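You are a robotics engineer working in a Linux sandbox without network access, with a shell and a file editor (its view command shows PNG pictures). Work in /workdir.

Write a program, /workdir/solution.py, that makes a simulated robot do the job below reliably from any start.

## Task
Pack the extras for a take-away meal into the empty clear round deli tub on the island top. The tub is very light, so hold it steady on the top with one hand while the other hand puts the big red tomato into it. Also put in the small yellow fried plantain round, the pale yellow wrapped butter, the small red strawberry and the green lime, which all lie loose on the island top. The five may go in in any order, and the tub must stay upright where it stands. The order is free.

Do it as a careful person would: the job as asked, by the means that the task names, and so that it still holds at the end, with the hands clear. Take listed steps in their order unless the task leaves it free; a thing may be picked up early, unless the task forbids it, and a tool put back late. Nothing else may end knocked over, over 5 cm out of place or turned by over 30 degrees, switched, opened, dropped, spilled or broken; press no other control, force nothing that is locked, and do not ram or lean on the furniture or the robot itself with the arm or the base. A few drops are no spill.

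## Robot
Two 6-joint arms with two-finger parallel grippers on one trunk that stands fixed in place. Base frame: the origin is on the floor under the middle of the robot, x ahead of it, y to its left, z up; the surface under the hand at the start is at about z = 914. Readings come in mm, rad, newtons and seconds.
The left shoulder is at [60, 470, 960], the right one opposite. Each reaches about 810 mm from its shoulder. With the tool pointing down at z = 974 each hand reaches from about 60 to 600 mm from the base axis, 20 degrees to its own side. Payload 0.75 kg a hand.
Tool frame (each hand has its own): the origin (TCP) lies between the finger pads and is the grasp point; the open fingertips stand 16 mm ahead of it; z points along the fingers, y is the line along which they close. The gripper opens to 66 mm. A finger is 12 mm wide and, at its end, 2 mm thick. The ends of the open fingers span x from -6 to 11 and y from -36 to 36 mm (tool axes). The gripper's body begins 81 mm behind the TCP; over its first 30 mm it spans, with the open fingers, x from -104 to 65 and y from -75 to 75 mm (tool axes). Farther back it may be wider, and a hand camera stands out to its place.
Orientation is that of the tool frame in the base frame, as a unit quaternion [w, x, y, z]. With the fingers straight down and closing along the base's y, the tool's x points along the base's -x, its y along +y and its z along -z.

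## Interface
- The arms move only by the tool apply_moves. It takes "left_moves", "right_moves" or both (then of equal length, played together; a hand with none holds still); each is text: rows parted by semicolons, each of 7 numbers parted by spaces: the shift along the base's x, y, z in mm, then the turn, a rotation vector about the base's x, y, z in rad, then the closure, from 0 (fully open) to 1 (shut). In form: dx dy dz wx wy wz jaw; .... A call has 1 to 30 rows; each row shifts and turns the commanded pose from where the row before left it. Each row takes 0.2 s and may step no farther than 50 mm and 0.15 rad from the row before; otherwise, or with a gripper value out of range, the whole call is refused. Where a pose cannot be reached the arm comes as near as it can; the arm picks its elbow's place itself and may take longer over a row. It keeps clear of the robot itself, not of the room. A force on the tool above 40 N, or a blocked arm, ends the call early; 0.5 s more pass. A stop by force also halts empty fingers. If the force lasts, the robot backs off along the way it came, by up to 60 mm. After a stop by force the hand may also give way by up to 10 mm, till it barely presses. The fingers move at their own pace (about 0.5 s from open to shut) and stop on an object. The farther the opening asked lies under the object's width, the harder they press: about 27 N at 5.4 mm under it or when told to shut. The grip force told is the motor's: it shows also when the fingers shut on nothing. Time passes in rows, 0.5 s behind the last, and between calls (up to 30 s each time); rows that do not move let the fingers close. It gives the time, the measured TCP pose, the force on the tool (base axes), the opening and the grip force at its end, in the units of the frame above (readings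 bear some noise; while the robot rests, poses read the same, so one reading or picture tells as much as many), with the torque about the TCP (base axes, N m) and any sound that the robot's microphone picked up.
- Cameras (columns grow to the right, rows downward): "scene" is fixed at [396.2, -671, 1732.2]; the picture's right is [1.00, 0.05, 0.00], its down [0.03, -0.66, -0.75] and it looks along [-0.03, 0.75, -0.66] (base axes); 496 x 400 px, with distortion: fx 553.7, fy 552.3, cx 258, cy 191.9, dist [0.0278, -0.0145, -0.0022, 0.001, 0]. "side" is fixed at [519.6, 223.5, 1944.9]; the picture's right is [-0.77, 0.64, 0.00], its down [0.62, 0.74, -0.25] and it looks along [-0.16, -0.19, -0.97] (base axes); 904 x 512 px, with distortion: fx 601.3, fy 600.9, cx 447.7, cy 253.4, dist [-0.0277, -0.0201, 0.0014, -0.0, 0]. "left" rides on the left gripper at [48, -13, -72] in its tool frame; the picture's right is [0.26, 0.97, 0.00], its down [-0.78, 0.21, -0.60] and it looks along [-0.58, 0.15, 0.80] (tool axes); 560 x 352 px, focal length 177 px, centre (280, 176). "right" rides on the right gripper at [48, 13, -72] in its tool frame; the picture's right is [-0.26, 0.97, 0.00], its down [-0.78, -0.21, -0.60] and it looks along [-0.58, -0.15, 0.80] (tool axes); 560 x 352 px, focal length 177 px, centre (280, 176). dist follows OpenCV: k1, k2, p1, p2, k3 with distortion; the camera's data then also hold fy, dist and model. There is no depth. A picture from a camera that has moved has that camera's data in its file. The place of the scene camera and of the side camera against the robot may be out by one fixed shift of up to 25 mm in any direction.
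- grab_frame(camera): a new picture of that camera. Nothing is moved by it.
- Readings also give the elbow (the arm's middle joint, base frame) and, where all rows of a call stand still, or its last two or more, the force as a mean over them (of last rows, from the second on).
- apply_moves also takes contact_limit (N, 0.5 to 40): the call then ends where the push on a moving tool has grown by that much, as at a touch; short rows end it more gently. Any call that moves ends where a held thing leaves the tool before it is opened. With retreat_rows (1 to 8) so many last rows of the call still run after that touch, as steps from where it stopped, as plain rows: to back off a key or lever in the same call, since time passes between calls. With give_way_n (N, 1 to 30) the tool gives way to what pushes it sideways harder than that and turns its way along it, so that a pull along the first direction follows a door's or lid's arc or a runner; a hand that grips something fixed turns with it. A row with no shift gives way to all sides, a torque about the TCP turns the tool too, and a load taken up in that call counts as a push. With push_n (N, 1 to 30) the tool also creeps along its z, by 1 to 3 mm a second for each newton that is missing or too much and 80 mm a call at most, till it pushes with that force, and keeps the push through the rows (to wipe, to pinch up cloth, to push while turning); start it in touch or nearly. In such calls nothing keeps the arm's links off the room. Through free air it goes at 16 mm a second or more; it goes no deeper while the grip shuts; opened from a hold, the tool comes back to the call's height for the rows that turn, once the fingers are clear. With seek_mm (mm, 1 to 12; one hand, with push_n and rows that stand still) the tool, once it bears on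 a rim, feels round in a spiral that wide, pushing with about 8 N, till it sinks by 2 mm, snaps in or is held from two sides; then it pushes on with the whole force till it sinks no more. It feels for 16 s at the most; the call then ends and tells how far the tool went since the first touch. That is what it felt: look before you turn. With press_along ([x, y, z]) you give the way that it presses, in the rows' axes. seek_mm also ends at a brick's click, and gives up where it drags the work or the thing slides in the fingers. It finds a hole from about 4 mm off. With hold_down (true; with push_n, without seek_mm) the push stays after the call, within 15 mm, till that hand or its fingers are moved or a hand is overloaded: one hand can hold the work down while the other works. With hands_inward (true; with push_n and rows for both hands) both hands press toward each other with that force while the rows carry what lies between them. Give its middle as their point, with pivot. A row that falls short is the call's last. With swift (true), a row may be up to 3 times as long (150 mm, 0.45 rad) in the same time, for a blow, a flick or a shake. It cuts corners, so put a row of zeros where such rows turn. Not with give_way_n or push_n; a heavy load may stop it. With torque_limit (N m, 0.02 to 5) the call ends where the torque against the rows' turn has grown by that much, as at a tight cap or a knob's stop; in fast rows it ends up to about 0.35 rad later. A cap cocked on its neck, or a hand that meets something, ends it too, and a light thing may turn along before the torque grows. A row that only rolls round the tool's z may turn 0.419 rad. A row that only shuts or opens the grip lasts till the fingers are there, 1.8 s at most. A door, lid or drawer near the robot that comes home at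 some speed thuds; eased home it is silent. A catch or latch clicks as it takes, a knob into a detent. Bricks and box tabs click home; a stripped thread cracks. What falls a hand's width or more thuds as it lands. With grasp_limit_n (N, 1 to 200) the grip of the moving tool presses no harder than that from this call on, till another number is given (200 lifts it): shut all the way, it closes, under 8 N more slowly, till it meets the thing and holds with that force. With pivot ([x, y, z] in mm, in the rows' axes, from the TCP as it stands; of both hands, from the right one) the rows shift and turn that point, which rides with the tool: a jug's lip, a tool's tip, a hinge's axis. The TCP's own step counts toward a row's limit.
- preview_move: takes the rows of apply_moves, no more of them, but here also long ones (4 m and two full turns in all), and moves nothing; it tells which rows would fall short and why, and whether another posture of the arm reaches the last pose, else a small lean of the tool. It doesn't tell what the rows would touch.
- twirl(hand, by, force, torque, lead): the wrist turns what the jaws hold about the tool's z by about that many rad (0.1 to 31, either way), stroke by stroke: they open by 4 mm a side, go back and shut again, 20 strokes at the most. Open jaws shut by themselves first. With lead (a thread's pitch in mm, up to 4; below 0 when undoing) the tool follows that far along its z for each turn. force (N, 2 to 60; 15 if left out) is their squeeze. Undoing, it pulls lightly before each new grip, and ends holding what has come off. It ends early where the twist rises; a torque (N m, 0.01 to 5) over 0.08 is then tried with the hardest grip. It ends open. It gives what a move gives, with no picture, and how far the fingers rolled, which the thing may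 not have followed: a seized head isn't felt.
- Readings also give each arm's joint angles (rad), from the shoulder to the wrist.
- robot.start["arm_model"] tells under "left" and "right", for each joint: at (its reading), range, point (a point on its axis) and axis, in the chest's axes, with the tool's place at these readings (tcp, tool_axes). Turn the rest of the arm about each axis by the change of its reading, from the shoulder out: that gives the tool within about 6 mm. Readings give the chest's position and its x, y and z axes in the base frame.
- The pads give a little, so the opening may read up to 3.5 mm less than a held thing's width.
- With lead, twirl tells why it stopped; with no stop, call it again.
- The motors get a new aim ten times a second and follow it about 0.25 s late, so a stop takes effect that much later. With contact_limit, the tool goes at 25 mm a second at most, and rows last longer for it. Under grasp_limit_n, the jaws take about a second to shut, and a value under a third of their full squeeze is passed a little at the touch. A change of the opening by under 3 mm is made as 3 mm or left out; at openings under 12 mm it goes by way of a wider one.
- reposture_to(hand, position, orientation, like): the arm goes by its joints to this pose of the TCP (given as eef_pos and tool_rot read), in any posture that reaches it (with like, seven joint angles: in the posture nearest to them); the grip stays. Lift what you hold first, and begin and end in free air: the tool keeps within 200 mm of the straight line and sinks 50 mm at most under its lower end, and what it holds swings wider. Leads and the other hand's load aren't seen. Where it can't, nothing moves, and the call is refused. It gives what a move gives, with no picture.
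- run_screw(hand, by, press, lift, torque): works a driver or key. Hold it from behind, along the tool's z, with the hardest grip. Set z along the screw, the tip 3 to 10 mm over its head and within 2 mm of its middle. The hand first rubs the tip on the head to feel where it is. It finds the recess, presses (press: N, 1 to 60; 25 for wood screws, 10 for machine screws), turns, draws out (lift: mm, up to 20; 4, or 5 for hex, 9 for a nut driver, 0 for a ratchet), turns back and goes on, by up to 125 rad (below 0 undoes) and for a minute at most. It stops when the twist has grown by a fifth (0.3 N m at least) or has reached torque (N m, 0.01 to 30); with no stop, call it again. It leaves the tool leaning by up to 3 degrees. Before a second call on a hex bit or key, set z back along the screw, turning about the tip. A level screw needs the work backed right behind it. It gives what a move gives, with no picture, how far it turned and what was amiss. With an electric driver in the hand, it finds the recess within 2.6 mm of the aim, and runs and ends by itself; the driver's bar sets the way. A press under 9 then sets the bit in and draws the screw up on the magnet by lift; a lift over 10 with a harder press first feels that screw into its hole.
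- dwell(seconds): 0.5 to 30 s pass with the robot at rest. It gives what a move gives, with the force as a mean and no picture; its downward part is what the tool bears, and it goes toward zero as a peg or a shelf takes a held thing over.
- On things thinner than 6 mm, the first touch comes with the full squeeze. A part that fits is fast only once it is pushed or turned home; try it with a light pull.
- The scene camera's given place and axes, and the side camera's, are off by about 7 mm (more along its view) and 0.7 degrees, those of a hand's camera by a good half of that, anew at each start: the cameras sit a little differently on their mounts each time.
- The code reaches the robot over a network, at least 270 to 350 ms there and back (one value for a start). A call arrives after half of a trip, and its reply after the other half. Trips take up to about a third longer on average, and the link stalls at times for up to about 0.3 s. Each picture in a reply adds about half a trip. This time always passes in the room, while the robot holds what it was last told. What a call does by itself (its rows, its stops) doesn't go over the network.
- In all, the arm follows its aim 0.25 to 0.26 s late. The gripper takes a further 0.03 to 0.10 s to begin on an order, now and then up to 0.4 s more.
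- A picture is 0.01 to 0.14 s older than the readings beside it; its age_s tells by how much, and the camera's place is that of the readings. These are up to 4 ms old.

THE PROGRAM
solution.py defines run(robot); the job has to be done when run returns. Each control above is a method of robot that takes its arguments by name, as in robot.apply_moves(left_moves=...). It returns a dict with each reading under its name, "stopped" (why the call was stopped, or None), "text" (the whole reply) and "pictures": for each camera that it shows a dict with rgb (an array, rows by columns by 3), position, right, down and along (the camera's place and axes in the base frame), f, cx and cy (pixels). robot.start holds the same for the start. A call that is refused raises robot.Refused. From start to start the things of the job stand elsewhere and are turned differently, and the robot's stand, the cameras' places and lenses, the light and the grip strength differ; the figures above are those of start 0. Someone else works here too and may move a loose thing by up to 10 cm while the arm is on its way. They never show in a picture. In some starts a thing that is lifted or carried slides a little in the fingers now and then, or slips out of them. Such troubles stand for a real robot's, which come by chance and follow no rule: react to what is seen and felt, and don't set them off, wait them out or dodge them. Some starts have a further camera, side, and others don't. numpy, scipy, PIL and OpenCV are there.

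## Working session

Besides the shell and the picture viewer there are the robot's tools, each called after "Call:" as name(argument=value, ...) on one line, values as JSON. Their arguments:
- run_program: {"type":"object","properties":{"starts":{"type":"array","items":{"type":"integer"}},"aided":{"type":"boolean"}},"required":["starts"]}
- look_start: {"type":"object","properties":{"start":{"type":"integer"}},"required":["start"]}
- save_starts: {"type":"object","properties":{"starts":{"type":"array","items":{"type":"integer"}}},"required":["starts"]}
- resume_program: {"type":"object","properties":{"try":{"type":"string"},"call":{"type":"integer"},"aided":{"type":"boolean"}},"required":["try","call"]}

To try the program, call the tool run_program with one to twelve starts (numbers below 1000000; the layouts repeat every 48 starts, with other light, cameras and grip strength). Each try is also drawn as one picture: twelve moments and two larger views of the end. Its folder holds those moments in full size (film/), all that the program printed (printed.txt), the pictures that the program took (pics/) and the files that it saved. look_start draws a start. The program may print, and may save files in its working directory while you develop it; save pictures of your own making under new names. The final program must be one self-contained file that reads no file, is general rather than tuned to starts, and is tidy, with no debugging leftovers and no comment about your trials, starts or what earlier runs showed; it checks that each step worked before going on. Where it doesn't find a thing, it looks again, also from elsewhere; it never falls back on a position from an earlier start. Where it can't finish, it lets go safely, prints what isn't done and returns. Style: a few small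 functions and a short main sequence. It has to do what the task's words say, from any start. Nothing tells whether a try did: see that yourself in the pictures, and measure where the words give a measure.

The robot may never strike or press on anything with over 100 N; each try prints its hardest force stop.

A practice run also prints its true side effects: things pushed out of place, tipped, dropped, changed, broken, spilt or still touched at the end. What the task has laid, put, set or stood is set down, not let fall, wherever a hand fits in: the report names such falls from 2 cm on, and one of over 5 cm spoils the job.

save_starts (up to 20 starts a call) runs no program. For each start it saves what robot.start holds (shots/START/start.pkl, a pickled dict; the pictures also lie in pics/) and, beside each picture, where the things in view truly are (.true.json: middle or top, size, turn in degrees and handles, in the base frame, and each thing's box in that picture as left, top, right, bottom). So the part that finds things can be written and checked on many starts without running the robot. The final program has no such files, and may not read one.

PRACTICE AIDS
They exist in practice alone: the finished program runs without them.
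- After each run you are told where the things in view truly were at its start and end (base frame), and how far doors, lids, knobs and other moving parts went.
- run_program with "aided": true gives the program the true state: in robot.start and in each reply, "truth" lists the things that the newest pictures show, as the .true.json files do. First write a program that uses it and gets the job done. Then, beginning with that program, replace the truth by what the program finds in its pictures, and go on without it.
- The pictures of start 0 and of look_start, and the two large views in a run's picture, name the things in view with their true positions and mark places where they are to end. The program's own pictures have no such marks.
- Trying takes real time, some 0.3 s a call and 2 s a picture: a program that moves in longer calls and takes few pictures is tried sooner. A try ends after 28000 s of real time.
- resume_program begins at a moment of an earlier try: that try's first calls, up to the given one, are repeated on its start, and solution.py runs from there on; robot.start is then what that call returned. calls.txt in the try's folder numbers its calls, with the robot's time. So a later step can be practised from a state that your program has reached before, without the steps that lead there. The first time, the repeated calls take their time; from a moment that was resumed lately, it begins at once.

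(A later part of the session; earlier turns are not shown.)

View /workdir/dev/end1.png

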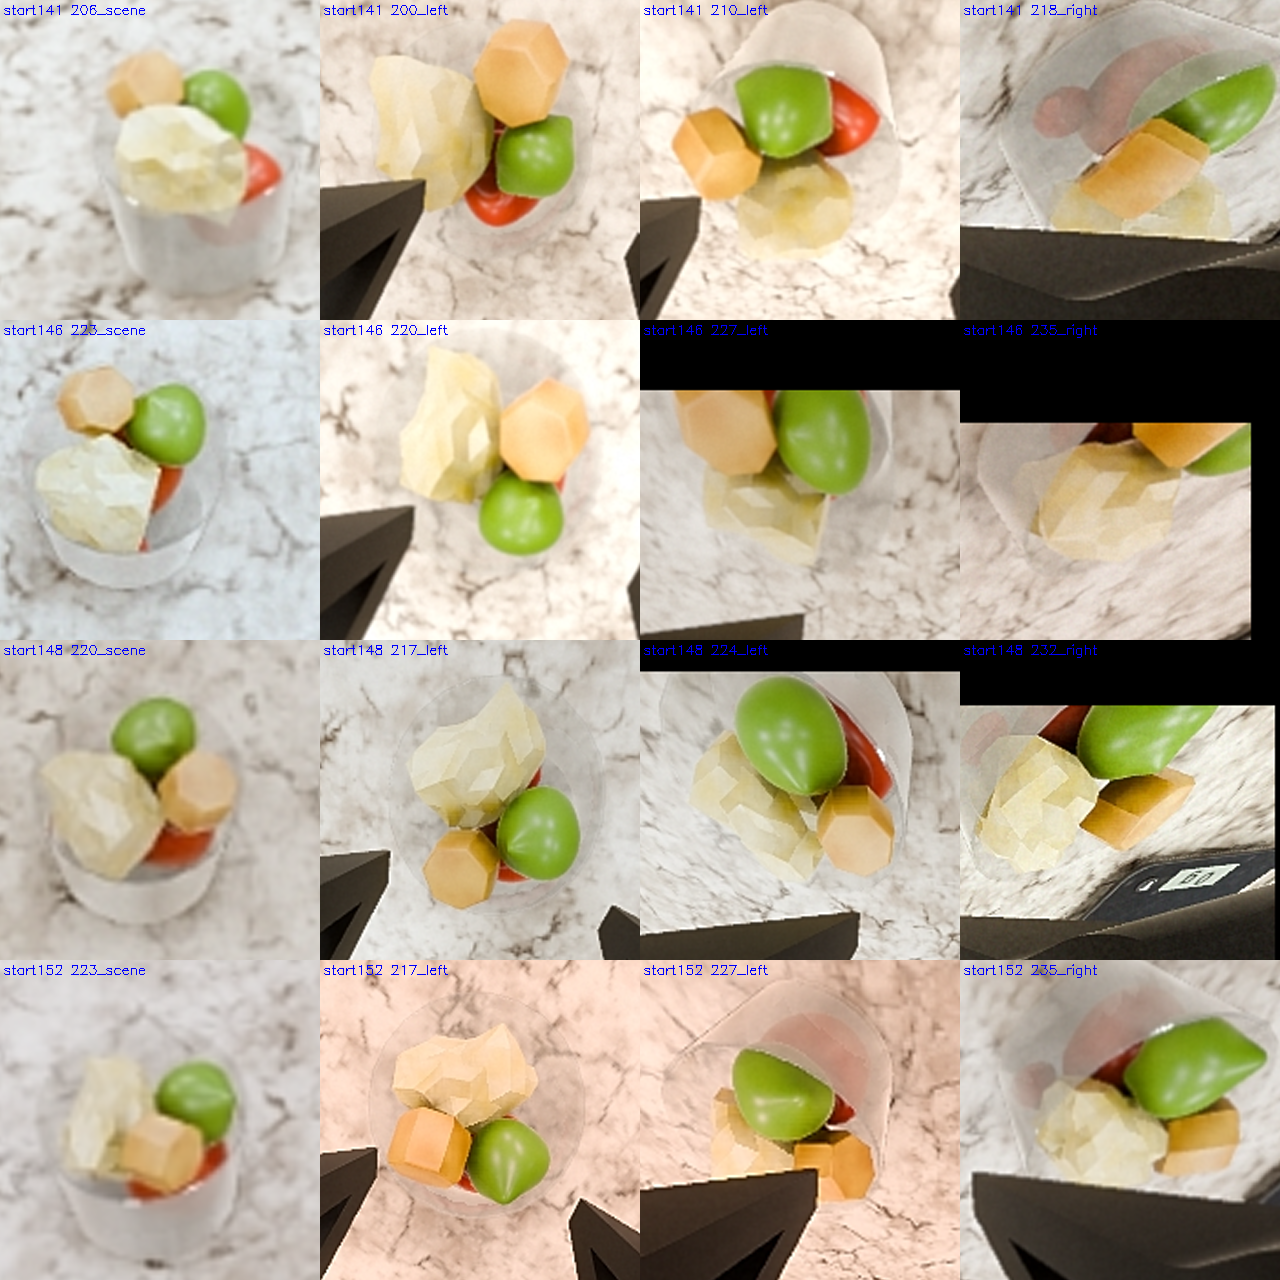

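```bash
cd /workdir/dev; cat build.sh; wc -l core.py find.py plan.py job.py; cat core.py
```

```text
#!/bin/sh
cd /workdir/dev
cat core.py find.py plan.py job.py > final.py
if [ "$1" = final ]; then cp final.py ../solution.py; else cat final.py debug.py $1 > ../solution.py; fi
python3 -m py_compile ../solution.py && wc -l final.py; rm -rf ../__pycache__
  455 core.py
  151 find.py
  205 plan.py
  301 job.py
 1112 total
"""Pack a strawberry, a tomato, butter, a lime and a plantain round into a clear deli tub.

The arms' readings are too rough for the narrow tub, so the veins of the stone top serve as a map: each
picture of a hand's camera is placed on it, and that tells where the hand truly is. The foods are found by
colour and size, the tub by the rings that it draws over the veins. The five only just fit, so each is lowered
to the lowest free place by the wall. After any setback the hands are freed and the top is surveyed anew.
Lengths are in mm and angles in rad, in the base frame; a frame or pose is a 4 x 4 matrix.
"""
import itertools

import cv2
import numpy as np
from scipy.optimize import least_squares
from scipy.spatial.transform import Rotation

TOP = 914.0                                   # height of the island top
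MAP_X, MAP_Y = 150, -650                      # first cell of the map, which has 1 mm a cell and its rows along x
MAP_ROWS, MAP_COLS = 700, 1300
UP = np.array([0.0, 0.0, 1.0])
STRETCHED, REACH = 606, 578                   # shoulder to wrist with the arm straight, and as far as is used
WRIST = 200                                   # wrist to TCP
FLOOR, RIM = TOP + 5, TOP + 78                # the tub
FOOT_RADIUS, RIM_RADIUS, WALL = 44, 55, 3     # its outline and the thickness of its wall
ON_TOP = np.array([15, 15, 1, 0.1, 0.1, 3])   # doubt in the place (mm) and turn (rad) of a food
IN_TUB = np.array([12, 12, 12, 0.4, 0.4, 0.4])
TALLEST = TOP + 62                            # no loose food stands higher
HOPELESS = 30                                 # a plan that costs more is not tried


class Setback(Exception):
    """A step did not work."""


# ---------------------------------------------------------------- geometry

def turn(vector):
    return Rotation.from_rotvec(vector).as_matrix()


def turn_of(matrix):
    return Rotation.from_matrix(matrix).as_rotvec()


def pose(place, axes):
    result = np.zeros(np.shape(axes)[:-2] + (4, 4))
    result[..., :3, :3], result[..., :3, 3], result[..., 3, 3] = axes, place, 1
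    return result


def raised(frame, height):
    return pose(frame[..., :3, 3] + np.multiply.outer(height, UP), frame[..., :3, :3])


def apart(frame, other):
    """The level distance between two frames."""
    return np.linalg.norm(frame[:2, 3] - other[:2, 3])


def step_between(frame, other):
    """The shift and the turn from one frame to the other."""
    return np.r_[other[:3, 3] - frame[:3, 3], turn_of(other[:3, :3] @ frame[:3, :3].T)]


def placed(frame, points):
    """Points given in a frame, or in each of many, in the base frame."""
    return points @ np.swapaxes(frame[..., :3, :3], -1, -2) + frame[..., None, :3, 3]


def tool_axes(angles):
    """Fingers down, yawed by the third angle and leaned toward x and y by the first two."""
    angles = np.asarray(angles, float)
    return turn(angles[..., [1, 0, 2]] * [1, -1, 0]) @ turn(angles * UP) * [-1, 1, -1]


def tool_angles(axes):
    """The inverse of tool_axes."""
    lean = axes[:2, 2] / np.sinc(np.arccos(np.clip(-axes[2, 2], -1, 1)) / np.pi)
    side = turn([-lean[1], lean[0], 0]) @ axes[:, 1]
    return np.r_[lean, np.arctan2(-side[0], side[1])]


def yaw_of(frames):
    return np.arctan2(-frames[:, 0, 1], frames[:, 1, 1])


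def circle(count):
    angles = 2 * np.pi * np.arange(count) / count
    return np.c_[np.cos(angles), np.sin(angles)]


def search(cost, low, high):
    """The values between these bounds with the least cost, and that cost."""
    random, low, high = np.random.default_rng(0), np.array(low, float), np.array(high, float)
    tries = random.uniform(low, high, (8, 300, len(low)))
    costs = np.concatenate([cost(batch) for batch in tries])
    best, least = np.vstack(tries)[costs.argsort()[:24]], np.sort(costs)[:24]
    for spread in np.geomspace(0.08, 0.004, 24):
        tries = np.clip(best + spread * (high - low) * random.normal(size=(10, *best.shape)), low, high)
        costs = np.vstack([cost(np.vstack(tries)).reshape(10, -1), least])
        best, least = np.concatenate([tries, best[None]])[costs.argmin(0), np.arange(24)], costs.min(0)
    return best[least.argmin()], least.min()


# ---------------------------------------------------------------- pictures

def blurred(image, mask, sigma):
    """A blur that draws only on the pixels of the mask."""
    return cv2.GaussianBlur(image * mask, (0, 0), sigma) / (cv2.GaussianBlur(mask, (0, 0), sigma) + 1e-4)


def despeckled(mask, size):
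    return cv2.morphologyEx(np.uint8(mask), cv2.MORPH_OPEN, np.ones((size, size)))


def warped(image, warp, shape):
    return cv2.warpPerspective(image, warp, shape[::-1], flags=cv2.INTER_LINEAR | cv2.WARP_INVERSE_MAP)


class View:
    """A picture, its camera's pose and what each pixel shows."""

    def __init__(self, picture):
        self.lens = np.array([[picture["f"], 0, picture["cx"] - 0.5],
                              [0, picture.get("fy", picture["f"]), picture["cy"] - 0.5], [0, 0, 1]])
        self.rgb = cv2.undistort(np.ascontiguousarray(picture["rgb"]), self.lens,
                                 np.array(picture.get("dist", [0] * 5), float))
        axes = turn(turn_of(np.c_[picture["right"], picture["down"], picture["along"]]))
        self.pose = pose(picture["position"], axes)
        soft = cv2.GaussianBlur(self.rgb.astype(np.float32), (0, 0), 0.9)
        level = soft.mean(2)
        low, high = np.percentile(level[level > 0.5 * np.percentile(level, 95)], [30, 80])
        white = np.median(soft[(level >= low) & (level <= high)], 0)
        light, a, b = cv2.split(cv2.cvtColor(np.minimum(0.75 * soft / white, 1), cv2.COLOR_RGB2LAB))
        self.chroma, self.hue = np.hypot(a, b), np.degrees(np.arctan2(b, a))
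        self.dark = despeckled((light < 42) & (self.chroma < 14), 5)
        coloured = despeckled((self.chroma > 13) | (b - a > 7), 3)
        self.stone = 1 - cv2.dilate(self.dark | coloured, np.ones((7, 7)))
        self.grey = np.log(self.rgb.astype(np.float32).mean(2) + 8)

    def pixels(self, points):
        seen = (points - self.pose[:3, 3]) @ self.pose[:3, :3] @ self.lens.T
        return seen[..., :2] / np.maximum(seen[..., 2:], 1e-3)

    def rays(self, pixels):
        rays = np.c_[pixels, np.ones(len(pixels))] @ np.linalg.inv(self.lens).T @ self.pose[:3, :3].T
        return rays / np.linalg.norm(rays, axis=1)[:, None]

    def ground(self, pixels, height=TOP):
        rays = self.rays(pixels)
        return self.pose[:3, 3] + rays * (height - self.pose[2, 3]) / rays[:, 2:]

    def flat(self, step=1):
        """The picture laid onto the top as map cells, and a weight for each cell."""
        x, y = np.ogrid[MAP_X:MAP_X + MAP_ROWS:step, MAP_Y:MAP_Y + MAP_COLS:step]
        eye, axes = self.pose[:3, 3], self.pose[:3, :3]
        warp = self.lens @ axes.T @ np.c_[[0, step, 0], [step, 0, 0], [MAP_X, MAP_Y, TOP] - eye]
        grey, stone = (warped(image, warp, (x.size, y.size)) for image in (self.grey, self.stone))
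        depth = (x - eye[0]) * axes[0, 2] + (y - eye[1]) * axes[1, 2] + (TOP - eye[2]) * axes[2, 2]
        grain = depth ** 2 / self.lens[0, 0] / (eye[2] - TOP)
        usable = (depth > 10) & (grain < 5) & (np.hypot(x - eye[0], y - eye[1]) < 3 * (eye[2] - TOP))
        return grey, np.float32(stone * usable / np.maximum(grain, 1.5) ** 2)


def match_patches(image, mask, reference, known, half, reach, stride):
    """Cells of the image and where their patches lie in the reference."""
    size = 2 * half + 1
    enough = (cv2.blur(mask, (size, size)) > 0.8) & (cv2.blur(known, (size, size)) > 0.5)
    padded = np.pad(reference, reach)
    pairs = []
    for i, j in np.argwhere(enough[half:-half:stride, half:-half:stride]) * stride:
        fit = cv2.matchTemplate(padded[i:i + size + 2 * reach, j:j + size + 2 * reach],
                                image[i:i + size, j:j + size], cv2.TM_CCORR_NORMED)
        _, best, _, (u, v) = cv2.minMaxLoc(fit)
        if best > 0.55 and 0 < u < 2 * reach and 0 < v < 2 * reach:
            before, after = fit[[v - 1, v], [u, u - 1]], fit[[v + 1, v], [u, u + 1]]
            peak = np.array([v, u]) + (after - before) / (2 * (2 * best - after - before) + 1e-9)
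            pairs.append([[i, j], [i, j] + peak - reach])
    return np.reshape(pairs, (-1, 2, 2)) + half


def nudged(frame, change):
    """A frame shifted and turned; the turn is given in mm at a lever of 200 mm."""
    return pose(frame[:3, 3] + change[:3], turn(change[3:] / 200) @ frame[:3, :3])


class TopMap:
    """The veins of the stone top, by which any picture of it can be placed."""

    def __init__(self):
        self.total = np.zeros((MAP_ROWS, MAP_COLS), np.float32)
        self.weight = np.zeros((MAP_ROWS, MAP_COLS), np.float32)
        self.bare = np.zeros((MAP_ROWS, MAP_COLS), np.uint8)

    def add(self, view):
        grey, weight = view.flat()
        mask = np.float32(weight > 0)
        weight = weight * cv2.blur(mask, (15, 15)) ** 4
        self.total += weight * (grey - blurred(grey, mask, 25))
        self.weight += weight
        self.known = np.float32(self.weight > 0)
        self.grey = self.total / (self.weight + 1e-9)
        self.veins = (blurred(self.grey, self.known, 1.2) - blurred(self.grey, self.known, 6)) * self.known

    def place(self, view, doubt=90):
        """Correct the view's pose; gives its matched pixels and their places, or None."""
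        guess = view.pose
        for step, half, reach, stride, slack in ((2, 12, doubt // 2, 8, 5), (1, 18, 10, 16, 1.5), (1, 16, 4, 14, 1)):
            grey, weight = view.flat(step)
            mask = np.float32(weight > 0)
            veins = (blurred(grey, mask, max(1.2 / step, 0.9)) - blurred(grey, mask, 6 / step)) * mask
            reference = cv2.resize(self.veins, None, fx=1 / step, fy=1 / step, interpolation=cv2.INTER_AREA)
            pairs = match_patches(veins, mask, reference, self.known[::step, ::step], half, reach, stride)
            pairs = step * pairs + [MAP_X, MAP_Y]
            agree = cv2.findHomography(pairs[:, 0], pairs[:, 1], cv2.RANSAC, slack)[1] if len(pairs) > 11 else None
            if agree is None or agree.sum() < (12 if step > 1 else 30):
                view.pose = guess
                return None
            seen, places = np.insert(pairs[agree.ravel() > 0], 2, TOP, axis=2).transpose(1, 0, 2)
            pixels, before = view.pixels(seen), view.pose

            def misfit(change):
                view.pose = nudged(before, change)
                return np.r_[(view.ground(pixels) - places)[:, :2].ravel(), change / 40]

            misfit(least_squares(misfit, np.zeros(6), loss="soft_l1", f_scale=0.5).x)
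        for i, j in np.int32(places[:, :2] - [MAP_X, MAP_Y]):
            self.bare[i - 15:i + 15, j - 15:j + 15] = 1
        return pixels, places


def adjust(scene, views, matches, read_places):
    """Fit the scene camera's pose so that the hand views agree with it and with the arms' readings."""
    pairs = [(pixels[::1 + len(pixels) // 120], scene.pixels(places[::1 + len(pixels) // 120]))
             for pixels, places in matches]
    cameras = [scene, *views]
    before = [camera.pose for camera in cameras]

    def misfit(changes):
        for camera, frame, change in zip(cameras, before, changes.reshape(-1, 6)):
            camera.pose = nudged(frame, change)
        return np.concatenate([(view.pixels(scene.ground(other)) - own).ravel()
                               for view, (own, other) in zip(views, pairs)]
                              + [(view.pose[:3, 3] - place) / 8 for view, place in zip(views, read_places)]
                              + [changes[:3] / 40])

    misfit(least_squares(misfit, np.zeros(6 * len(cameras)), loss="soft_l1").x)


# ---------------------------------------------------------------- arms

class Arm:
    """One arm: its kinematics, the lag of its soft joints and where its hand truly is."""

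    JOINTS = [0, 1, 3, 4, 5, 6]
    SAG = np.array([0, 48, 35, 0, -80, 0]) * 1e-6         # rad for each mm of lever
    FRICTION = np.array([3, 3, 7, 3.7, 5.5, 3.5]) * 1e-3  # rad
    LOAD_FRICTION = np.array([0, 30, 9, 0, 0, 0]) * 1e-6  # rad for each mm of lever

    def __init__(self, robot, side):
        self.robot, self.side = robot, side
        model, chest = robot.start["arm_model"][side], np.array(robot.start["chest position"])
        self.home, self.limits, self.points, self.axes = (
            np.array(model[key])[self.JOINTS] for key in ("at", "range", "point", "axis"))
        self.points = self.points + chest
        self.shoulder = self.points[1]
        self.home_pose = pose(model["tcp"] + chest, turn(turn_of(np.transpose(model["tool_axes"]))))
        self.slack = np.zeros(6)       # for each joint, the side from which its friction is taken up
        self.jaw, self.force = 0.0, 5
        self.error = np.eye(4)         # the true pose against the one read
        self.outward = np.sign(self.shoulder[1])
        self.load = self.grip = None   # the food in the hand, and its frame in tool axes
        self.note(robot.start)
        first = View(robot.start["pictures"][side])
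        self.mount = np.linalg.inv(self.read) @ first.pose
        self.brightest = first.rgb.max(2)
        self.fit_mount(first)

    def note(self, reply):
        """Take over the readings of a reply."""
        axes = Rotation.from_quat(np.roll(reply[self.side + "_tool_rot"], -1)).as_matrix()
        self.read = pose(reply[self.side + "_eef_pos"], axes)
        self.joints = self.solve(self.read, np.array(reply[self.side + "_joint angles"])[self.JOINTS])
        self.width = reply[self.side + "_gripper_width"]

    def true(self, frame):
        return pose(frame[..., :3, 3] + self.error[:3, 3], frame[..., :3, :3] @ self.error[:3, :3])

    def as_read(self, frame):
        return pose(frame[..., :3, 3] - self.error[:3, 3], frame[..., :3, :3] @ self.error[:3, :3].T)

    @property
    def pose(self):
        return self.true(self.read)

    def forward(self, joints):
        """The tool's pose at these joint angles, and its Jacobian."""
        frame, axes, points = np.eye(4), [], []
        for spin, axis, point in zip(turn(self.axes * (joints - self.home)[:, None]), self.axes, self.points):
            axes.append(frame[:3, :3] @ axis)
            points.append(frame[:3, :3] @ point + frame[:3, 3])
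            frame = frame @ pose(point - spin @ point, spin)
        frame = frame @ self.home_pose
        return frame, np.vstack([np.cross(axes, frame[:3, 3] - points).T, 200 * np.transpose(axes)])

    def solve(self, target, joints, fine=False):
        """The joint angles for a pose. Fine moves leave the shoulder still and lean the tool a little instead."""
        weights = np.repeat([1, 0.15 if fine else 1], 3)
        for _ in range(40):
            frame, jacobian = self.forward(joints)
            miss = weights * np.repeat([1, 200], 3) * step_between(frame, target)
            jacobian = weights[:, None] * jacobian * [1, not fine, 1, 1, 1, 1]
            step = np.linalg.solve(jacobian.T @ jacobian + 4 * np.eye(6), jacobian.T @ miss)
            joints = np.clip(joints + step * 0.3 / max(np.abs(step).max(), 0.3), *self.limits.T)
            if np.abs(step).max() < 1e-4:
                break
        return joints

    def lag(self, joints):
        """How far each joint sags under its command, and how far its friction lets it trail."""
        lever = self.forward(joints)[1][2]
        return self.SAG * lever, self.FRICTION + self.LOAD_FRICTION * np.abs(lever)

    def aim(self, joints):
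        """The command that leaves the soft joints at these angles."""
        sag, band = self.lag(joints)
        return self.forward(joints + sag + self.slack * band)[0]

    def strain(self, frames):
        """How far poses lie beyond the arm's reach or its wrist's easy range; 0 within them."""
        frames = self.as_read(frames)
        wrist = frames[:, :3, 3] - WRIST * frames[:, :3, 2] - self.shoulder
        span = np.linalg.norm(wrist, axis=1)
        side = np.cross(UP, wrist) / np.hypot(*wrist.T[:2])[:, None]
        stoop = turn(side * np.arccos(np.minimum(span / STRETCHED, 1))[:, None])
        forearm = np.einsum("nij,nj->ni", stoop, wrist) / span[:, None]
        hinge = np.cross(forearm, frames[:, :3, 2])
        bend = np.arccos(np.clip((forearm * frames[:, :3, 2]).sum(1), -1, 1))
        twist = np.arctan2((hinge * np.cross(forearm, side)).sum(1), (hinge * side).sum(1))
        roll = np.arctan2((hinge * frames[:, :3, 0]).sum(1), (hinge * frames[:, :3, 1]).sum(1))
        roll += 2 * np.pi * np.round((np.arctan2(wrist[:, 1], wrist[:, 0]) - yaw_of(frames) - roll) / (2 * np.pi))
        beyond = np.maximum([0.35 - bend, bend - 2.1, np.abs(twist) - 1.3, np.abs(roll) - 2.8], 0)
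        return np.maximum(span - REACH, 0) + np.maximum(220 - span, 0) + 100 * beyond.sum(0)

    def within_reach(self, frame):
        """The pose, leaned away from the shoulder as far as the arm's length asks."""
        place, axes = self.as_read(frame)[:3, 3], self.as_read(frame)[:3, :3]
        span, spin = np.linalg.norm(place - self.shoulder), np.cross(axes[:, 2], place - self.shoulder)
        allowed = np.arccos(np.clip((span ** 2 + WRIST ** 2 - (REACH + 2) ** 2) / (2 * WRIST * span), -1, 1))
        excess = max(np.arccos(axes[:, 2] @ (place - self.shoulder) / span) - allowed, 0)
        return self.true(pose(place, turn(excess * spin / np.linalg.norm(spin)) @ axes))

    def path(self, end, pace):
        """Poses on the straight way from here to the end, so many mm apart."""
        ends = np.array([np.r_[frame[:3, 3], tool_angles(frame[:3, :3])] for frame in (self.pose, end)])
        change = ends[1] - ends[0]
        steps = np.linspace(*ends, 2 + int(max(np.linalg.norm(change[:3]) / pace, np.linalg.norm(change[3:]) / 0.1)))
        return [self.within_reach(frame) for frame in pose(steps[1:, :3], tool_axes(steps[1:, 3:]))]

    def rows(self, target, pace, fine):
        """The rows that lead to a pose, with the joints' lag allowed for."""
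        joints, aims = self.joints, [self.aim(self.joints)]
        for frame in self.path(target, pace):
            before, joints = joints, self.solve(self.as_read(frame), joints, fine)
            self.slack = np.clip(self.slack + (joints - before) / 0.003, -1, 1) * [1, not fine, 1, 1, 1, 1]
            aims.append(self.aim(joints))
        return [step_between(last, aim) for last, aim in zip(aims, aims[1:])]

    def move(self, target, pace=30, fine=False):
        """Go straight to a pose, by so many mm a row. Friction alone can stop a stretched arm; it then goes on."""
        for _ in range(4):
            stopped = self.send(self.rows(target, pace, fine))
            if not stopped:
                return
            if np.linalg.norm(self.read[:3] @ [0, 0, -WRIST, 1] - self.shoulder) < 530:
                break
        raise Setback(stopped)

    def rise(self, height, **options):
        if height > 2:
            self.move(raised(self.pose, height), **options)

    def hover(self, target, height=28):
        """Come to a place above a pose from which fine moves reach it."""
        above = self.solve(self.as_read(raised(target, height)), self.solve(self.as_read(target), self.joints), True)
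        self.move(self.true(self.forward(above)[0]), 20)

    def lower(self, target):
        """Come down on a pose in fine steps, or on what stands in the way; gives the height that is left."""
        left, pressed = self.pose[2, 3] - target[2, 3], 0
        for _ in range(8):
            if pressed > 12 or left < 2.5 and apart(self.pose, target) < 2.5:
                break
            step = min(9, 14 - pressed)
            before, asked = left, (left - step) * (left > step + 2)
            self.move(raised(target, asked), 7, True)
            left = self.pose[2, 3] - target[2, 3]
            pressed = max(left - asked, 0) + pressed * (before - left < 3)
        if pressed > 12:
            self.send([np.r_[(pressed - 8) * UP, 0, 0, 0]])
        return left

    def send(self, rows, **options):
        """Play rows; gives why they were stopped, if they were."""
        lines = []
        for row in rows:
            parts = int(max(np.linalg.norm(row[:3]) / 49, np.linalg.norm(row[3:]) / 0.145)) + 1
            lines += [" ".join(f"{value:.5f}" for value in (*row / parts, self.jaw))] * parts
        for first in range(0, len(lines), 30):
            try:
                reply = self.robot.apply_moves(**{self.side + "_moves": ";".join(lines[first:first + 30])}, **options)
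            except self.robot.Refused as refusal:
                raise Setback(refusal) from None
            self.note(reply)
            if reply["stopped"]:
                self.slack = np.clip(-np.divide(*self.lag(self.joints)), -1, 1)
                if "left the tool" in reply["stopped"]:
                    food, self.load = self.load, None
                    raise Setback(f"the {food.name if food else 'tub'} slipped from the fingers")
                return reply["stopped"]

    def open_to(self, width):
        self.jaw = float(np.clip(1 - width / 66, 0, 1))
        self.send([np.zeros(6)], grasp_limit_n=self.force)

    def fit_mount(self, view):
        """Place the camera on the hand by the corners of the open fingertips."""
        self.brightest = np.maximum(self.brightest, view.rgb.max(2))
        near = np.sign(self.mount[1, 3])
        tips = np.array([[8, 33.5 * near, 16], [8, -33.5 * near, 16]])
        before, view.pose = view.pose, self.mount
        found = []
        for pixel, way in zip(view.pixels(tips), ([-near, -1], [0.3 * near, -1])):
            corner = np.int32(pixel) - 22
            patch = cv2.resize(self.brightest[corner[1]:corner[1] + 44, corner[0]:corner[0] + 44], None, fx=4, fy=4)
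            dark = np.uint8(patch < np.mean(np.percentile(patch, [3, 70])))
            _, labels, stats, _ = cv2.connectedComponentsWithStats(dark)
            finger = np.argwhere(labels == 1 + stats[1:, 4].argmax())[:, ::-1]
            found.append(corner + (finger[finger @ way > (finger @ way).max() - 1.5].mean(0) + 0.5) / 4 - 0.5)
        rays = view.rays(np.array(found))
        across = np.eye(3) - rays[:, :, None] * rays[:, None, :]
        self.mount = pose(np.linalg.solve(across.sum(0), np.einsum("nij,nj->i", across, tips)), self.mount[:3, :3])
        view.pose = before

    def snap(self):
        """A picture of the hand's camera."""
        view = View(self.robot.grab_frame(camera=self.side)["pictures"][self.side])
        if self.width > 65.5:
            self.fit_mount(view)
        view.pose = self.pose @ self.mount
        return view

    def trust(self, view):
        """Correct the readings by a picture that was placed on the map."""
        hand = view.pose @ np.linalg.inv(self.mount)
        self.error = pose(hand[:3, 3] - self.read[:3, 3], self.read[:3, :3].T @ hand[:3, :3])
```

```bash
cd /workdir/dev; cat plan.py
```

```text
# ---------------------------------------------------------------- planning

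BODY = np.array([[[-30, -75, -98], [30, 75, -68]], [[-30, -30, -240], [30, 30, -98]],
                 [[-104, -30, -131], [-30, 30, -90]], [[30, -35, -88], [65, 35, -62]]])   # boxes in tool axes
FINGER = np.array([[[-9, 0, 1], [11, 9, 16]], [[-16, 0, -18], [16, 17, 1]], [[-27, 0, -68], [28, 25, -18]]])
TIPS = np.array([[x, y, 16] for x in (-4, 7) for y in (-35, 35)])


def edges(box):
    lines = [np.linspace(low, high, 2 + (high - low) // 8) for low, high in box.T]
    points = np.stack(np.meshgrid(*lines), -1).reshape(-1, 3)
    return points[((points == box[0]) | (points == box[1])).sum(1) > 1]


def hand_points(width):
    """Points along the edges of the hand at this opening, in tool axes."""
    back = np.arange(0, 85, 4)
    fingers = [np.c_[x, side * (width / 2 + y), 16 - back] for side in (-1, 1) for y in (0 * back, 2 + 0.45 * back)
               for x in (np.maximum(-4 - 0.35 * back, -27), 0 * back, np.minimum(7 + 0.34 * back, 28))]
    return np.vstack(fingers + [edges(box) for box in BODY])


def skin(food, frame):
    """Points all over a food that lies at this frame."""
    up = np.linspace(-1, 1, 160)
    around, girth = 2.4 * np.arange(160), np.sqrt(1 - up ** 2)
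    heights = np.clip(up + food.flat * (up - 0.65), -1, 1.2)
    return placed(frame, np.c_[girth * np.cos(around), girth * np.sin(around), heights] * food.half)


def relief(tub, foods):
    """For each map cell, the height of what stands there."""
    x, y = np.ogrid[MAP_X:MAP_X + MAP_ROWS, MAP_Y:MAP_Y + MAP_COLS]
    radii = [FOOT_RADIUS - WALL, RIM_RADIUS - WALL, RIM_RADIUS + 2, RIM_RADIUS + 2.1]
    heights = np.interp(np.hypot(x - tub[0], y - tub[1]), radii, [FLOOR, RIM, RIM, TOP])
    for food in foods:
        form = food.frame[:3, :3] / food.half ** 2 @ food.frame[:3, :3].T
        dx, dy = x - food.frame[0, 3], y - food.frame[1, 3]
        slant = form[2, 0] * dx + form[2, 1] * dy
        bulge = slant ** 2 - form[2, 2] * (form[0, 0] * dx ** 2 + 2 * form[0, 1] * dx * dy + form[1, 1] * dy ** 2 - 1)
        heights = np.maximum(heights, (bulge > 0) * (food.frame[2, 3] + (np.sqrt(np.abs(bulge)) - slant) / form[2, 2]))
    return np.float32(heights)


def widened(heights, margin):
    """The relief with everything grown sideways by the margin."""
    return cv2.dilate(heights, cv2.getStructuringElement(cv2.MORPH_ELLIPSE, (2 * margin + 1, 2 * margin + 1)))


def sunk(frames, points, heights):
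    """For each pose, how deep the points that ride with it lie under the relief."""
    x, y, z = np.moveaxis(placed(frames, points), -1, 0)
    cells = np.int32(x - MAP_X + 0.5).clip(0, MAP_ROWS - 1), np.int32(y - MAP_Y + 0.5).clip(0, MAP_COLS - 1)
    return (heights[cells] - z).max(-1)


def crowding(frames, points, holds, width):
    """How deep the points at these poses, or on their way down to them, reach into the room of the holding hand."""
    finger = FINGER + [0, width / 2, 0] + [[-3], [3]]
    boxes = np.vstack([BODY + [[-14], [14]], finger, finger[:, ::-1] * [1, -1, 1]])
    stages = [placed(np.float32(np.linalg.inv(holds) @ raised(frames, height)), np.float32(points[start::3]))
              for start, height in enumerate((0, 25, 60))]
    seen = np.concatenate(stages, axis=1).T.copy()
    return sum(np.minimum(seen - low, high - seen).min(0).max(0).clip(0)
               for low, high in np.float32(boxes)[..., None, None])


def awkwardness(arm, frames, rise):
    """The cost of poses from which the hand has to rise so far."""
    yaw = np.abs(yaw_of(frames))
    return (5 * (arm.strain(frames) + arm.strain(raised(frames, rise))) + 200 * np.maximum(yaw - 2.7, 0)
            + 0.7 * yaw + 12 * (1 + frames[:, 2, 2]))


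def near(frame, low, high):
    """Bounds narrowed to about the lean and yaw of a pose, if one is given."""
    if frame is None:
        return low, high
    angles = tool_angles(frame[:3, :3])
    return np.r_[angles - [0.1, 0.1, 0.3], low[3:]], np.r_[angles + [0.1, 0.1, 0.3], high[3:]]


def plan_grasp(arm, food, heights, like=None):
    """A pose with the food just behind the fingertips, and its cost. An oblong food is taken aslant, to be upended."""
    points, heights = hand_points(66), widened(heights, 7)

    def frames(values):
        axes = tool_axes(values)
        tool = pose(food.frame[:3, 3] - axes @ food.in_hand, axes)
        return raised(tool, np.maximum(TOP + 5 - placed(tool, TIPS)[..., 2].min(-1), 0))

    def cost(values):
        tool = frames(values)
        width = 2 * np.linalg.norm(tool[:, :3, 1] @ food.frame[:3, :3] * food.half, axis=1)
        slant = np.minimum(np.abs(tool[:, :3, 2] @ food.frame[:3, 1]), 0.72)
        return (awkwardness(arm, tool, 25) + 5 * np.maximum(sunk(tool, points, heights), 0)
                + 30 * np.abs(tool[:, 2, 1]) + food.oblong * (2 * (width - 2 * food.half[0]) - 20 * slant))

    values, least = search(cost, *near(like, [-0.3, -1, -2.7], [1, 1, 2.7]))
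    return frames(values), least


class Lowering:
    """Rates the ways of lowering a held food into the tub: it is to come to lie low, and by the wall."""

    LOW, HIGH = [-0.6, -1, -2.7, -1, -1], [1, 1, 2.7, 1, 1]   # leans, yaw and the place in the tub

    def __init__(self, arm, food, grip, tub, heights):
        self.arm, self.food, self.grip, self.tub = arm, food, grip, tub
        self.load, self.hand = skin(food, grip), hand_points(2 * np.linalg.norm(grip[1, :3] * food.half) + 5)
        self.heights, self.wide = heights, widened(heights, 2)

    def frames(self, values):
        """Poses as low as they go, and the gaps that are then left under the food."""
        axes = tool_axes(values[:, :3])
        place = values[:, 3:5] / np.maximum(np.hypot(*values.T[3:5]), 1)[:, None] * (RIM_RADIUS - 2 - self.food.half[0])
        tool = pose(np.c_[self.tub + place, np.zeros(len(values))] - axes @ self.grip[:3, 3], axes)
        resting = sunk(tool, self.load, self.heights)
        height = np.maximum(resting + 2, sunk(tool, self.hand, self.wide) + 1)
        return raised(tool, height), height - resting

    def cost(self, values, hold=None):
        tool, gap = self.frames(values)
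        lies, out = tool @ self.grip, np.hypot(*values.T[3:5])
        cost = lies[:, 2, 3] - FLOOR - self.food.snug * gap + 2 * np.maximum(gap - 35, 0)
        cost += 22 * np.abs(out - 0.95) + awkwardness(self.arm, tool, 25)
        if self.food.oblong:
            facing = np.abs((lies[:, :2, 0] * values[:, 3:5]).sum(1)) / (out + 1e-6)
            cost += 30 * np.linalg.norm(lies[:, :2, 1], axis=1) + 50 * (1 - facing)
        if hold:
            cost += 5 * crowding(tool, np.vstack([self.hand, self.load]), *hold)
        return cost

    def best(self, hold=None, like=None):
        """The pose at which to let go, the gap under the food, and the cost."""
        values, least = search(lambda values: self.cost(values, hold), *near(like, self.LOW, self.HIGH))
        tool, gap = self.frames(values[None])
        return tool[0], gap[0], least


def pinches(tub, values):
    """Poses that pinch the tub's wall, by bearing, lean along the wall, and side of the camera."""
    bearing, lean, flip = values.T
    outward = np.c_[np.cos(bearing), np.sin(bearing), 0 * bearing]
    along, up = np.cross(UP, outward), 0.996 * UP + 0.09 * outward
    ahead = np.sin(lean)[:, None] * along - np.cos(lean)[:, None] * up
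    closing = np.cross(along, up) * np.where(flip > 0, -1, 1)[:, None] * np.where(lean > 0, -1, 1)[:, None]
    depth, lead = 3 + 7 * np.cos(lean) ** 2, 15.5 * np.sin(lean)
    tip = np.r_[tub, RIM] + (RIM_RADIUS - 1.5) * outward - depth[:, None] * up + lead[:, None] * along
    return pose(tip - 16 * ahead, np.stack([np.cross(closing, ahead), closing, ahead], -1))


def presses(tub, values):
    """Poses that lay the open fingers on the rim, by bearing and lean."""
    bearing, lean = values.T
    axes = tool_axes(np.c_[lean * np.cos(bearing), lean * np.sin(bearing), bearing])
    touch = np.r_[tub, RIM] - 41 * np.c_[np.cos(bearing), np.sin(bearing), 0 * bearing]
    return pose(touch - axes @ [10, 0, 5], axes)


def plan_hold(holder, lowering):
    """A hold on the tub that leaves the other hand room: its pose and opening, and the cost of both hands."""
    body, heights, plans = np.vstack([edges(box) for box in BODY]), widened(lowering.heights, 6), []
    for poses, width, low, high, extra in ((pinches, 4, [-np.pi, -1.1, -1], [np.pi, 1.1, 0.5], 0),
                                           (presses, 66, [-1.6, 1.15], [1.6, 1.35], 25)):
        def cost(values):
            holds = poses(lowering.tub, values[:, 5:])
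            return (lowering.cost(values, (holds, width)) + 5 * np.maximum(sunk(holds, body, heights) + 4, 0)
                    + 5 * holder.strain(holds) + 200 * np.maximum(np.abs(yaw_of(holds)) - 2.7, 0))

        values, least = search(cost, lowering.LOW + low, lowering.HIGH + high)
        plans.append(((poses(lowering.tub, values[None, 5:])[0], width), least + extra))
    return min(plans, key=lambda plan: plan[1])


def plan_look(arm, point):
    """A pose from which the hand's camera looks down on a point as steeply as the arm allows."""
    sight = np.array([-50, 0, 170])

    def frames(values):
        axes = tool_axes(values)
        return pose(point - axes @ (arm.mount[:3, 3] + sight), axes)

    return frames(search(lambda values: awkwardness(arm, frames(values), 20) + 0.15 * (tool_axes(values) @ sight)[:, 2],
                         [-0.3, -1, -2], [1, 1, 2])[0])


def plan_handover(arm, partner, heights, bare):
    """A pose that sets the held food down on free top where the other hand reaches it."""
    room = cv2.distanceTransform(np.uint8((bare > 0) & (heights <= TOP)), cv2.DIST_L2, 5)
    points, load, heights = hand_points(66), skin(arm.load, arm.grip), np.maximum(widened(heights, 10), TOP)

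    def frames(values):
        tool = pose(np.c_[values[:, :2], 0 * values[:, 0]], turn(values[:, 2:] * UP) @ arm.pose[:3, :3])
        return raised(tool, TOP + 2 - placed(tool, load)[..., 2].min(1))

    def cost(values):
        tool = frames(values)
        return (awkwardness(arm, tool, 25) + 5 * np.maximum(sunk(tool, points, heights), 0)
                + 0.5 * np.maximum(70 - room[tuple(np.int32(values[:, :2] - [MAP_X, MAP_Y]).T)], 0)
                + 0.15 * np.maximum(np.linalg.norm(values[:, :2] - partner.shoulder[:2], axis=1) - 560, 0))

    return frames(search(cost, [280, -250, -1.5], [600, 250, 1.5])[0][None])[0]
```

```bash
cd /workdir/dev; cat job.py
```

```text
# ---------------------------------------------------------------- the job

class Job:
    """What is known of the top, and the steps of packing."""

    def __init__(self, robot):
        self.robot = robot
        self.arms = [Arm(robot, "left"), Arm(robot, "right")]
        self.foods = menu()
        self.tub = self.top = self.scene_pose = None
        self.holder = None   # the arm that is at the tub to steady it

    def other(self, arm):
        return self.arms[arm is self.arms[0]]

    def heights(self, without=None):
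        """The relief of the tub and of the foods that are not in a hand."""
        loads = [without] + [arm.load for arm in self.arms]
        return relief(self.tub, [food for food in self.foods if food.frame is not None and food not in loads])

    # looking

    def scene(self):
        view = View(self.robot.grab_frame(camera="scene")["pictures"]["scene"])
        view.pose = view.pose if self.scene_pose is None else self.scene_pose
        return view

    def look(self, arm):
        """Take a picture with a hand's camera, and learn from it where the hand is."""
        view = arm.snap()
        if self.top.place(view, 50):
            arm.trust(view)
        return view

    def tour(self, top, shift):
        """Pictures from above the top by both hands, each with its matches and its place as read."""
        shots = []
        for arm in self.arms:
            for x, y, z, lean in ((270, 120, 1120, 0.15), (420, 160, 1110, 0.4), (290, 340, 1120, 0.15)):
                axes = tool_axes([lean, -0.1 * arm.outward, -0.2 * arm.outward])
                arm.move(pose([x + shift, (y - shift) * arm.outward, z], axes))
                view = arm.snap()
                matches = top.place(view)
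                if matches:
                    arm.trust(view)
                    shots.append((view, matches, (arm.read @ arm.mount)[:3, 3]))
            self.park(arm)
        if len(shots) < 2:
            raise Setback("the cameras do not show the island top")
        return zip(*shots)

    def survey(self, shift):
        """Map the top, from places shifted by so many mm, and find the tub and the foods."""
        scene, rough, first = self.scene(), TopMap(), self.top is None
        rough.add(scene)
        views, matches, places = self.tour(rough, shift)
        adjust(scene, views, matches, places)
        self.scene_pose, self.top, views = scene.pose, TopMap(), [scene, *views]
        for view in views:
            self.top.add(view)
        self.top.bare = rough.bare
        for arm in self.arms:
            arm.error[:3, 3] = 0
        self.find_tub(views, 130)
        for food in self.foods:
            if (not food.packed or food.strayed(views, self.tub)) and food.find(views, self.tub) and first:
                food.note_lookalikes(views, self.tub)

    def find_tub(self, views, far=25):
        """Find the tub no farther than this from where it was; gives how far it has moved."""
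        evidence = sum(tub_evidence(view, self.top) for view in views)
        if self.tub is not None:
            x, y = np.ogrid[MAP_X:MAP_X + MAP_ROWS, MAP_Y:MAP_Y + MAP_COLS]
            away = np.hypot(x - self.tub[0], y - self.tub[1])
            if evidence[away < 115].max() > evidence[away < far].max() + 2.5:
                raise Setback("the tub is not where it was")
            evidence = evidence - np.interp(away, [0, 4, 12, far, far + 5], [0, 1, 3, 3, 50]) * np.sqrt(len(views))
        found = np.unravel_index(evidence.argmax(), evidence.shape) + np.array([MAP_X, MAP_Y], float)
        shift, self.tub = found - (found if self.tub is None else self.tub), found
        for food in self.foods:
            if food.packed:
                food.frame[:2, 3] += shift
        return np.linalg.norm(shift)

    def follow(self, food, views):
        """Find a loose food again; gives how far it has moved."""
        before = food.frame
        if not food.find(views, self.tub) or food.packed:
            raise Setback(f"the {food.name} is not where it was")
        return apart(food.frame, before)

    # moving

    def clear(self, arm, frames):
        """The height of the TCP from which the open hand and its load clear all things at these poses."""
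        points = np.vstack([hand_points(66)] + ([skin(arm.load, arm.grip) + [0, 0, 15]] if arm.load else []))
        return (frames[..., 2, 3] + sunk(frames, points, np.maximum(widened(self.heights(), 15), TALLEST))).max() + 12

    def travel(self, arm, target):
        """Go clear of all things to this pose, or to above it."""
        level = self.clear(arm, np.array([arm.pose, *arm.path(target, 15)]))
        arm.rise(level - arm.pose[2, 3])
        arm.move(raised(target, max(level - target[2, 3], 0)))

    def park(self, arm):
        place = pose([290, 420 * arm.outward, 1130], tool_axes([0.3, 0, 0]))
        if np.linalg.norm(arm.pose[:3, 3] - place[:3, 3]) > 25:
            arm.rise(1080 - arm.pose[2, 3])
            arm.move(place, 45)

    def let_go(self, arm, gap=6):
        """Open a little, rise and open fully. Fingers that jam against the tub's wall first go higher."""
        width = min(arm.width + gap, 66)
        for _ in range(3):
            arm.open_to(width)
            if arm.width > width - 1.5:
                break
            arm.open_to(0)
            arm.rise(8, pace=4, fine=True)
        in_empty_tub = over_tub(arm.pose, self.tub) and not any(food.packed for food in self.foods)
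        if in_empty_tub or arm.width < width - 0.4:
            arm.open_to(arm.width - 3)   # fingers that touch the wall from within would lift the light tub
        if arm.load:
            arm.load.frame, arm.load = arm.pose @ arm.grip, None
        arm.rise(25, pace=10, fine=True)
        arm.rise(self.clear(arm, arm.pose) - arm.pose[2, 3])
        arm.open_to(66)

    # steps

    def pick(self, arm, food):
        """Come above a loose food, look where it lies now, grip it and lift it."""
        self.park(self.other(arm))
        for _ in range(4):
            grasp, cost = plan_grasp(arm, food, self.heights(food))
            if cost > HOPELESS:
                raise Setback(f"the {food.name} is out of reach")
            self.travel(arm, raised(grasp, 60))
            if self.follow(food, [self.look(arm), self.scene()]) < 12:
                break
        else:
            raise Setback(f"the {food.name} does not lie still")
        grasp, _ = plan_grasp(arm, food, self.heights(food), grasp)
        arm.hover(grasp, max(food.half[2] + 15 - food.in_hand[2], 25))
        if food.agreement(food.frame, [arm.snap()]) < 0.45:
            raise Setback(f"the {food.name} is not between the fingers")
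        if arm.lower(grasp) > 2 + 4 * food.tries:
            raise Setback(f"the fingers do not get round the {food.name}")
        arm.force = food.force
        arm.open_to(0)
        arm.load, arm.grip = food, np.linalg.inv(arm.pose) @ food.frame
        arm.grip[1, 3] = 0
        self.check_grip(arm)
        arm.rise(25, pace=12, fine=True)
        self.check_grip(arm)

    @staticmethod
    def holds(arm):
        return arm.load is not None and 0.6 < arm.width / (2 * arm.load.half[0]) < 1.35

    def check_grip(self, arm):
        if not self.holds(arm):
            raise Setback(f"the {arm.load.name} is not in the hand")

    def set_down(self, arm):
        """Set the held food down on free top between the arms."""
        place = plan_handover(arm, self.other(arm), self.heights(), self.top.bare)
        self.travel(arm, place)
        self.look(arm)
        self.check_grip(arm)
        arm.hover(place)
        arm.lower(place)
        self.let_go(arm)

    def lowering(self, arm, food):
        """The ways of lowering a food with this hand, as it is held or as it would be."""
        grip = arm.grip if arm.load else pose(food.in_hand, tool_axes([0.8 * food.oblong, 0, np.pi / 2]))
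        return Lowering(arm, food, grip, self.tub, self.heights(food))

    def hold_tub(self, holder, arm):
        """Take hold of the tub, out of the other hand's way; gives the hold, or None if it is out of reach."""
        aside = np.r_[self.tub + [-80, 230 * arm.outward], 1000]
        self.travel(arm, pose(aside, tool_axes([0.15, -0.15 * arm.outward, 0])))
        self.check_grip(arm)
        for _ in range(3):
            before, (hold, width), cost = self.tub, *plan_hold(holder, self.lowering(arm, arm.load))
            if cost > HOPELESS + 150:
                print("Not done: the other hand does not reach the tub to steady it.")
                return None
            self.holder = holder
            holder.open_to(max(width, 30))
            self.travel(holder, raised(hold, 45))
            if self.find_tub([self.look(holder), self.scene()]) < 10:
                break
        hold[:2, 3] += self.tub - before
        holder.hover(hold)
        if width < 66:
            holder.lower(hold)
            holder.force = 5
            holder.open_to(0)
        else:
            holder.lower(raised(hold, 5))
            holder.send([np.zeros(6)] * 10, push_n=2, press_along=[0, 0, -1], hold_down=True)
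        if abs(holder.pose[2, 3] - hold[2, 3]) > 14 or width < 66 and not 1.5 < holder.width < 12:
            raise Setback("the fingers missed the tub")
        return holder.pose, width

    def release_tub(self):
        if self.holder:
            self.park(self.other(self.holder))
            self.let_go(self.holder, 18)
            self.holder = None

    def put_in(self, arm, hold=None):
        """Lower the held food into the tub, clear of the hand that holds the tub if one does, and let go."""
        food = arm.load
        for _ in range(3):
            release, _, _ = self.lowering(arm, food).best(hold)
            self.travel(arm, release)
            view = self.look(arm)
            if hold or self.find_tub([view, self.scene()]) < 10:
                break
        self.check_grip(arm)
        release, gap, _ = self.lowering(arm, food).best(hold, release)
        arm.hover(release)
        arm.lower(release)
        self.check_grip(arm)
        self.let_go(arm)
        food.frame, food.packed = raised(food.frame, -gap), True

    def check_packed(self, arm, food):
        """Look into the tub: the food has to be there, and what lies on top may have shifted."""
        self.travel(arm, plan_look(arm, np.r_[self.tub, RIM]))
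        views = [self.look(arm), self.scene()]
        self.find_tub(views)
        for upper in self.foods:
            if upper is not food and upper.packed and upper.frame[2, 3] > RIM - 22:
                upper.find(views, self.tub)
        if not (food.find(views, self.tub) and food.packed):
            raise Setback(f"the {food.name} is not seen in the tub")

    def pack(self, food):
        """Put one food in, with the hand that gets it lowest; the other hand brings it over if need be."""
        food.tries += 1
        if food.frame is None:
            raise Setback(f"the {food.name} is not in sight")
        costs = {arm: plan_grasp(arm, food, self.heights(food))[1] for arm in self.arms}
        reaches = {arm: costs[arm] < min(costs.values()) + 8 for arm in self.arms}
        arm = min(self.arms, key=lambda arm: self.lowering(arm, food).best()[2] + 8 * (not reaches[arm]))
        partner = self.other(arm)
        if not reaches[arm]:
            self.pick(partner, food)
            self.set_down(partner)
        self.pick(arm, food)
        hold = self.hold_tub(partner, arm) if food.name == "tomato" else None
        self.put_in(arm, hold)
        self.release_tub()
        self.check_packed(partner if hold else arm, food)

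    def free_hands(self):
        """Let go of the tub, set down what is held, and bring both hands clear."""
        for arm in self.arms:
            if self.holds(arm):
                arm.rise(self.clear(arm, arm.pose) - arm.pose[2, 3])
            elif arm is not self.holder and (arm.jaw or arm.pose[2, 3] < 1080):
                self.let_go(arm, 6 if arm.width > 12 else 20)
        self.release_tub()
        for arm in sorted(self.arms, key=self.holds):
            if arm.load:
                self.set_down(arm)
            self.park(arm)

    def waiting(self):
        """The foods that are still to be packed; one that gives trouble waits for the others."""
        foods = [food for food in self.foods if not food.packed and food.tries < 6]
        return sorted(foods, key=lambda food: food.tries // 3)


def attempt(step, *arguments):
    """Whether the step worked."""
    try:
        step(*arguments)
        return True
    except Setback as setback:
        print("Setback:", setback)
        return False


def run(robot):
    job = Job(robot)
    for shift in [0, 20, -20, 40] * 4:
        if attempt(job.survey, shift):
            if not job.waiting():
                break
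            all(attempt(job.pack, food) for food in job.waiting())
        any(attempt(job.free_hands) for _ in range(3))
    for food in job.foods:
        if not food.packed:
            print(f"Not done: the {food.name} is not in the tub.")
```

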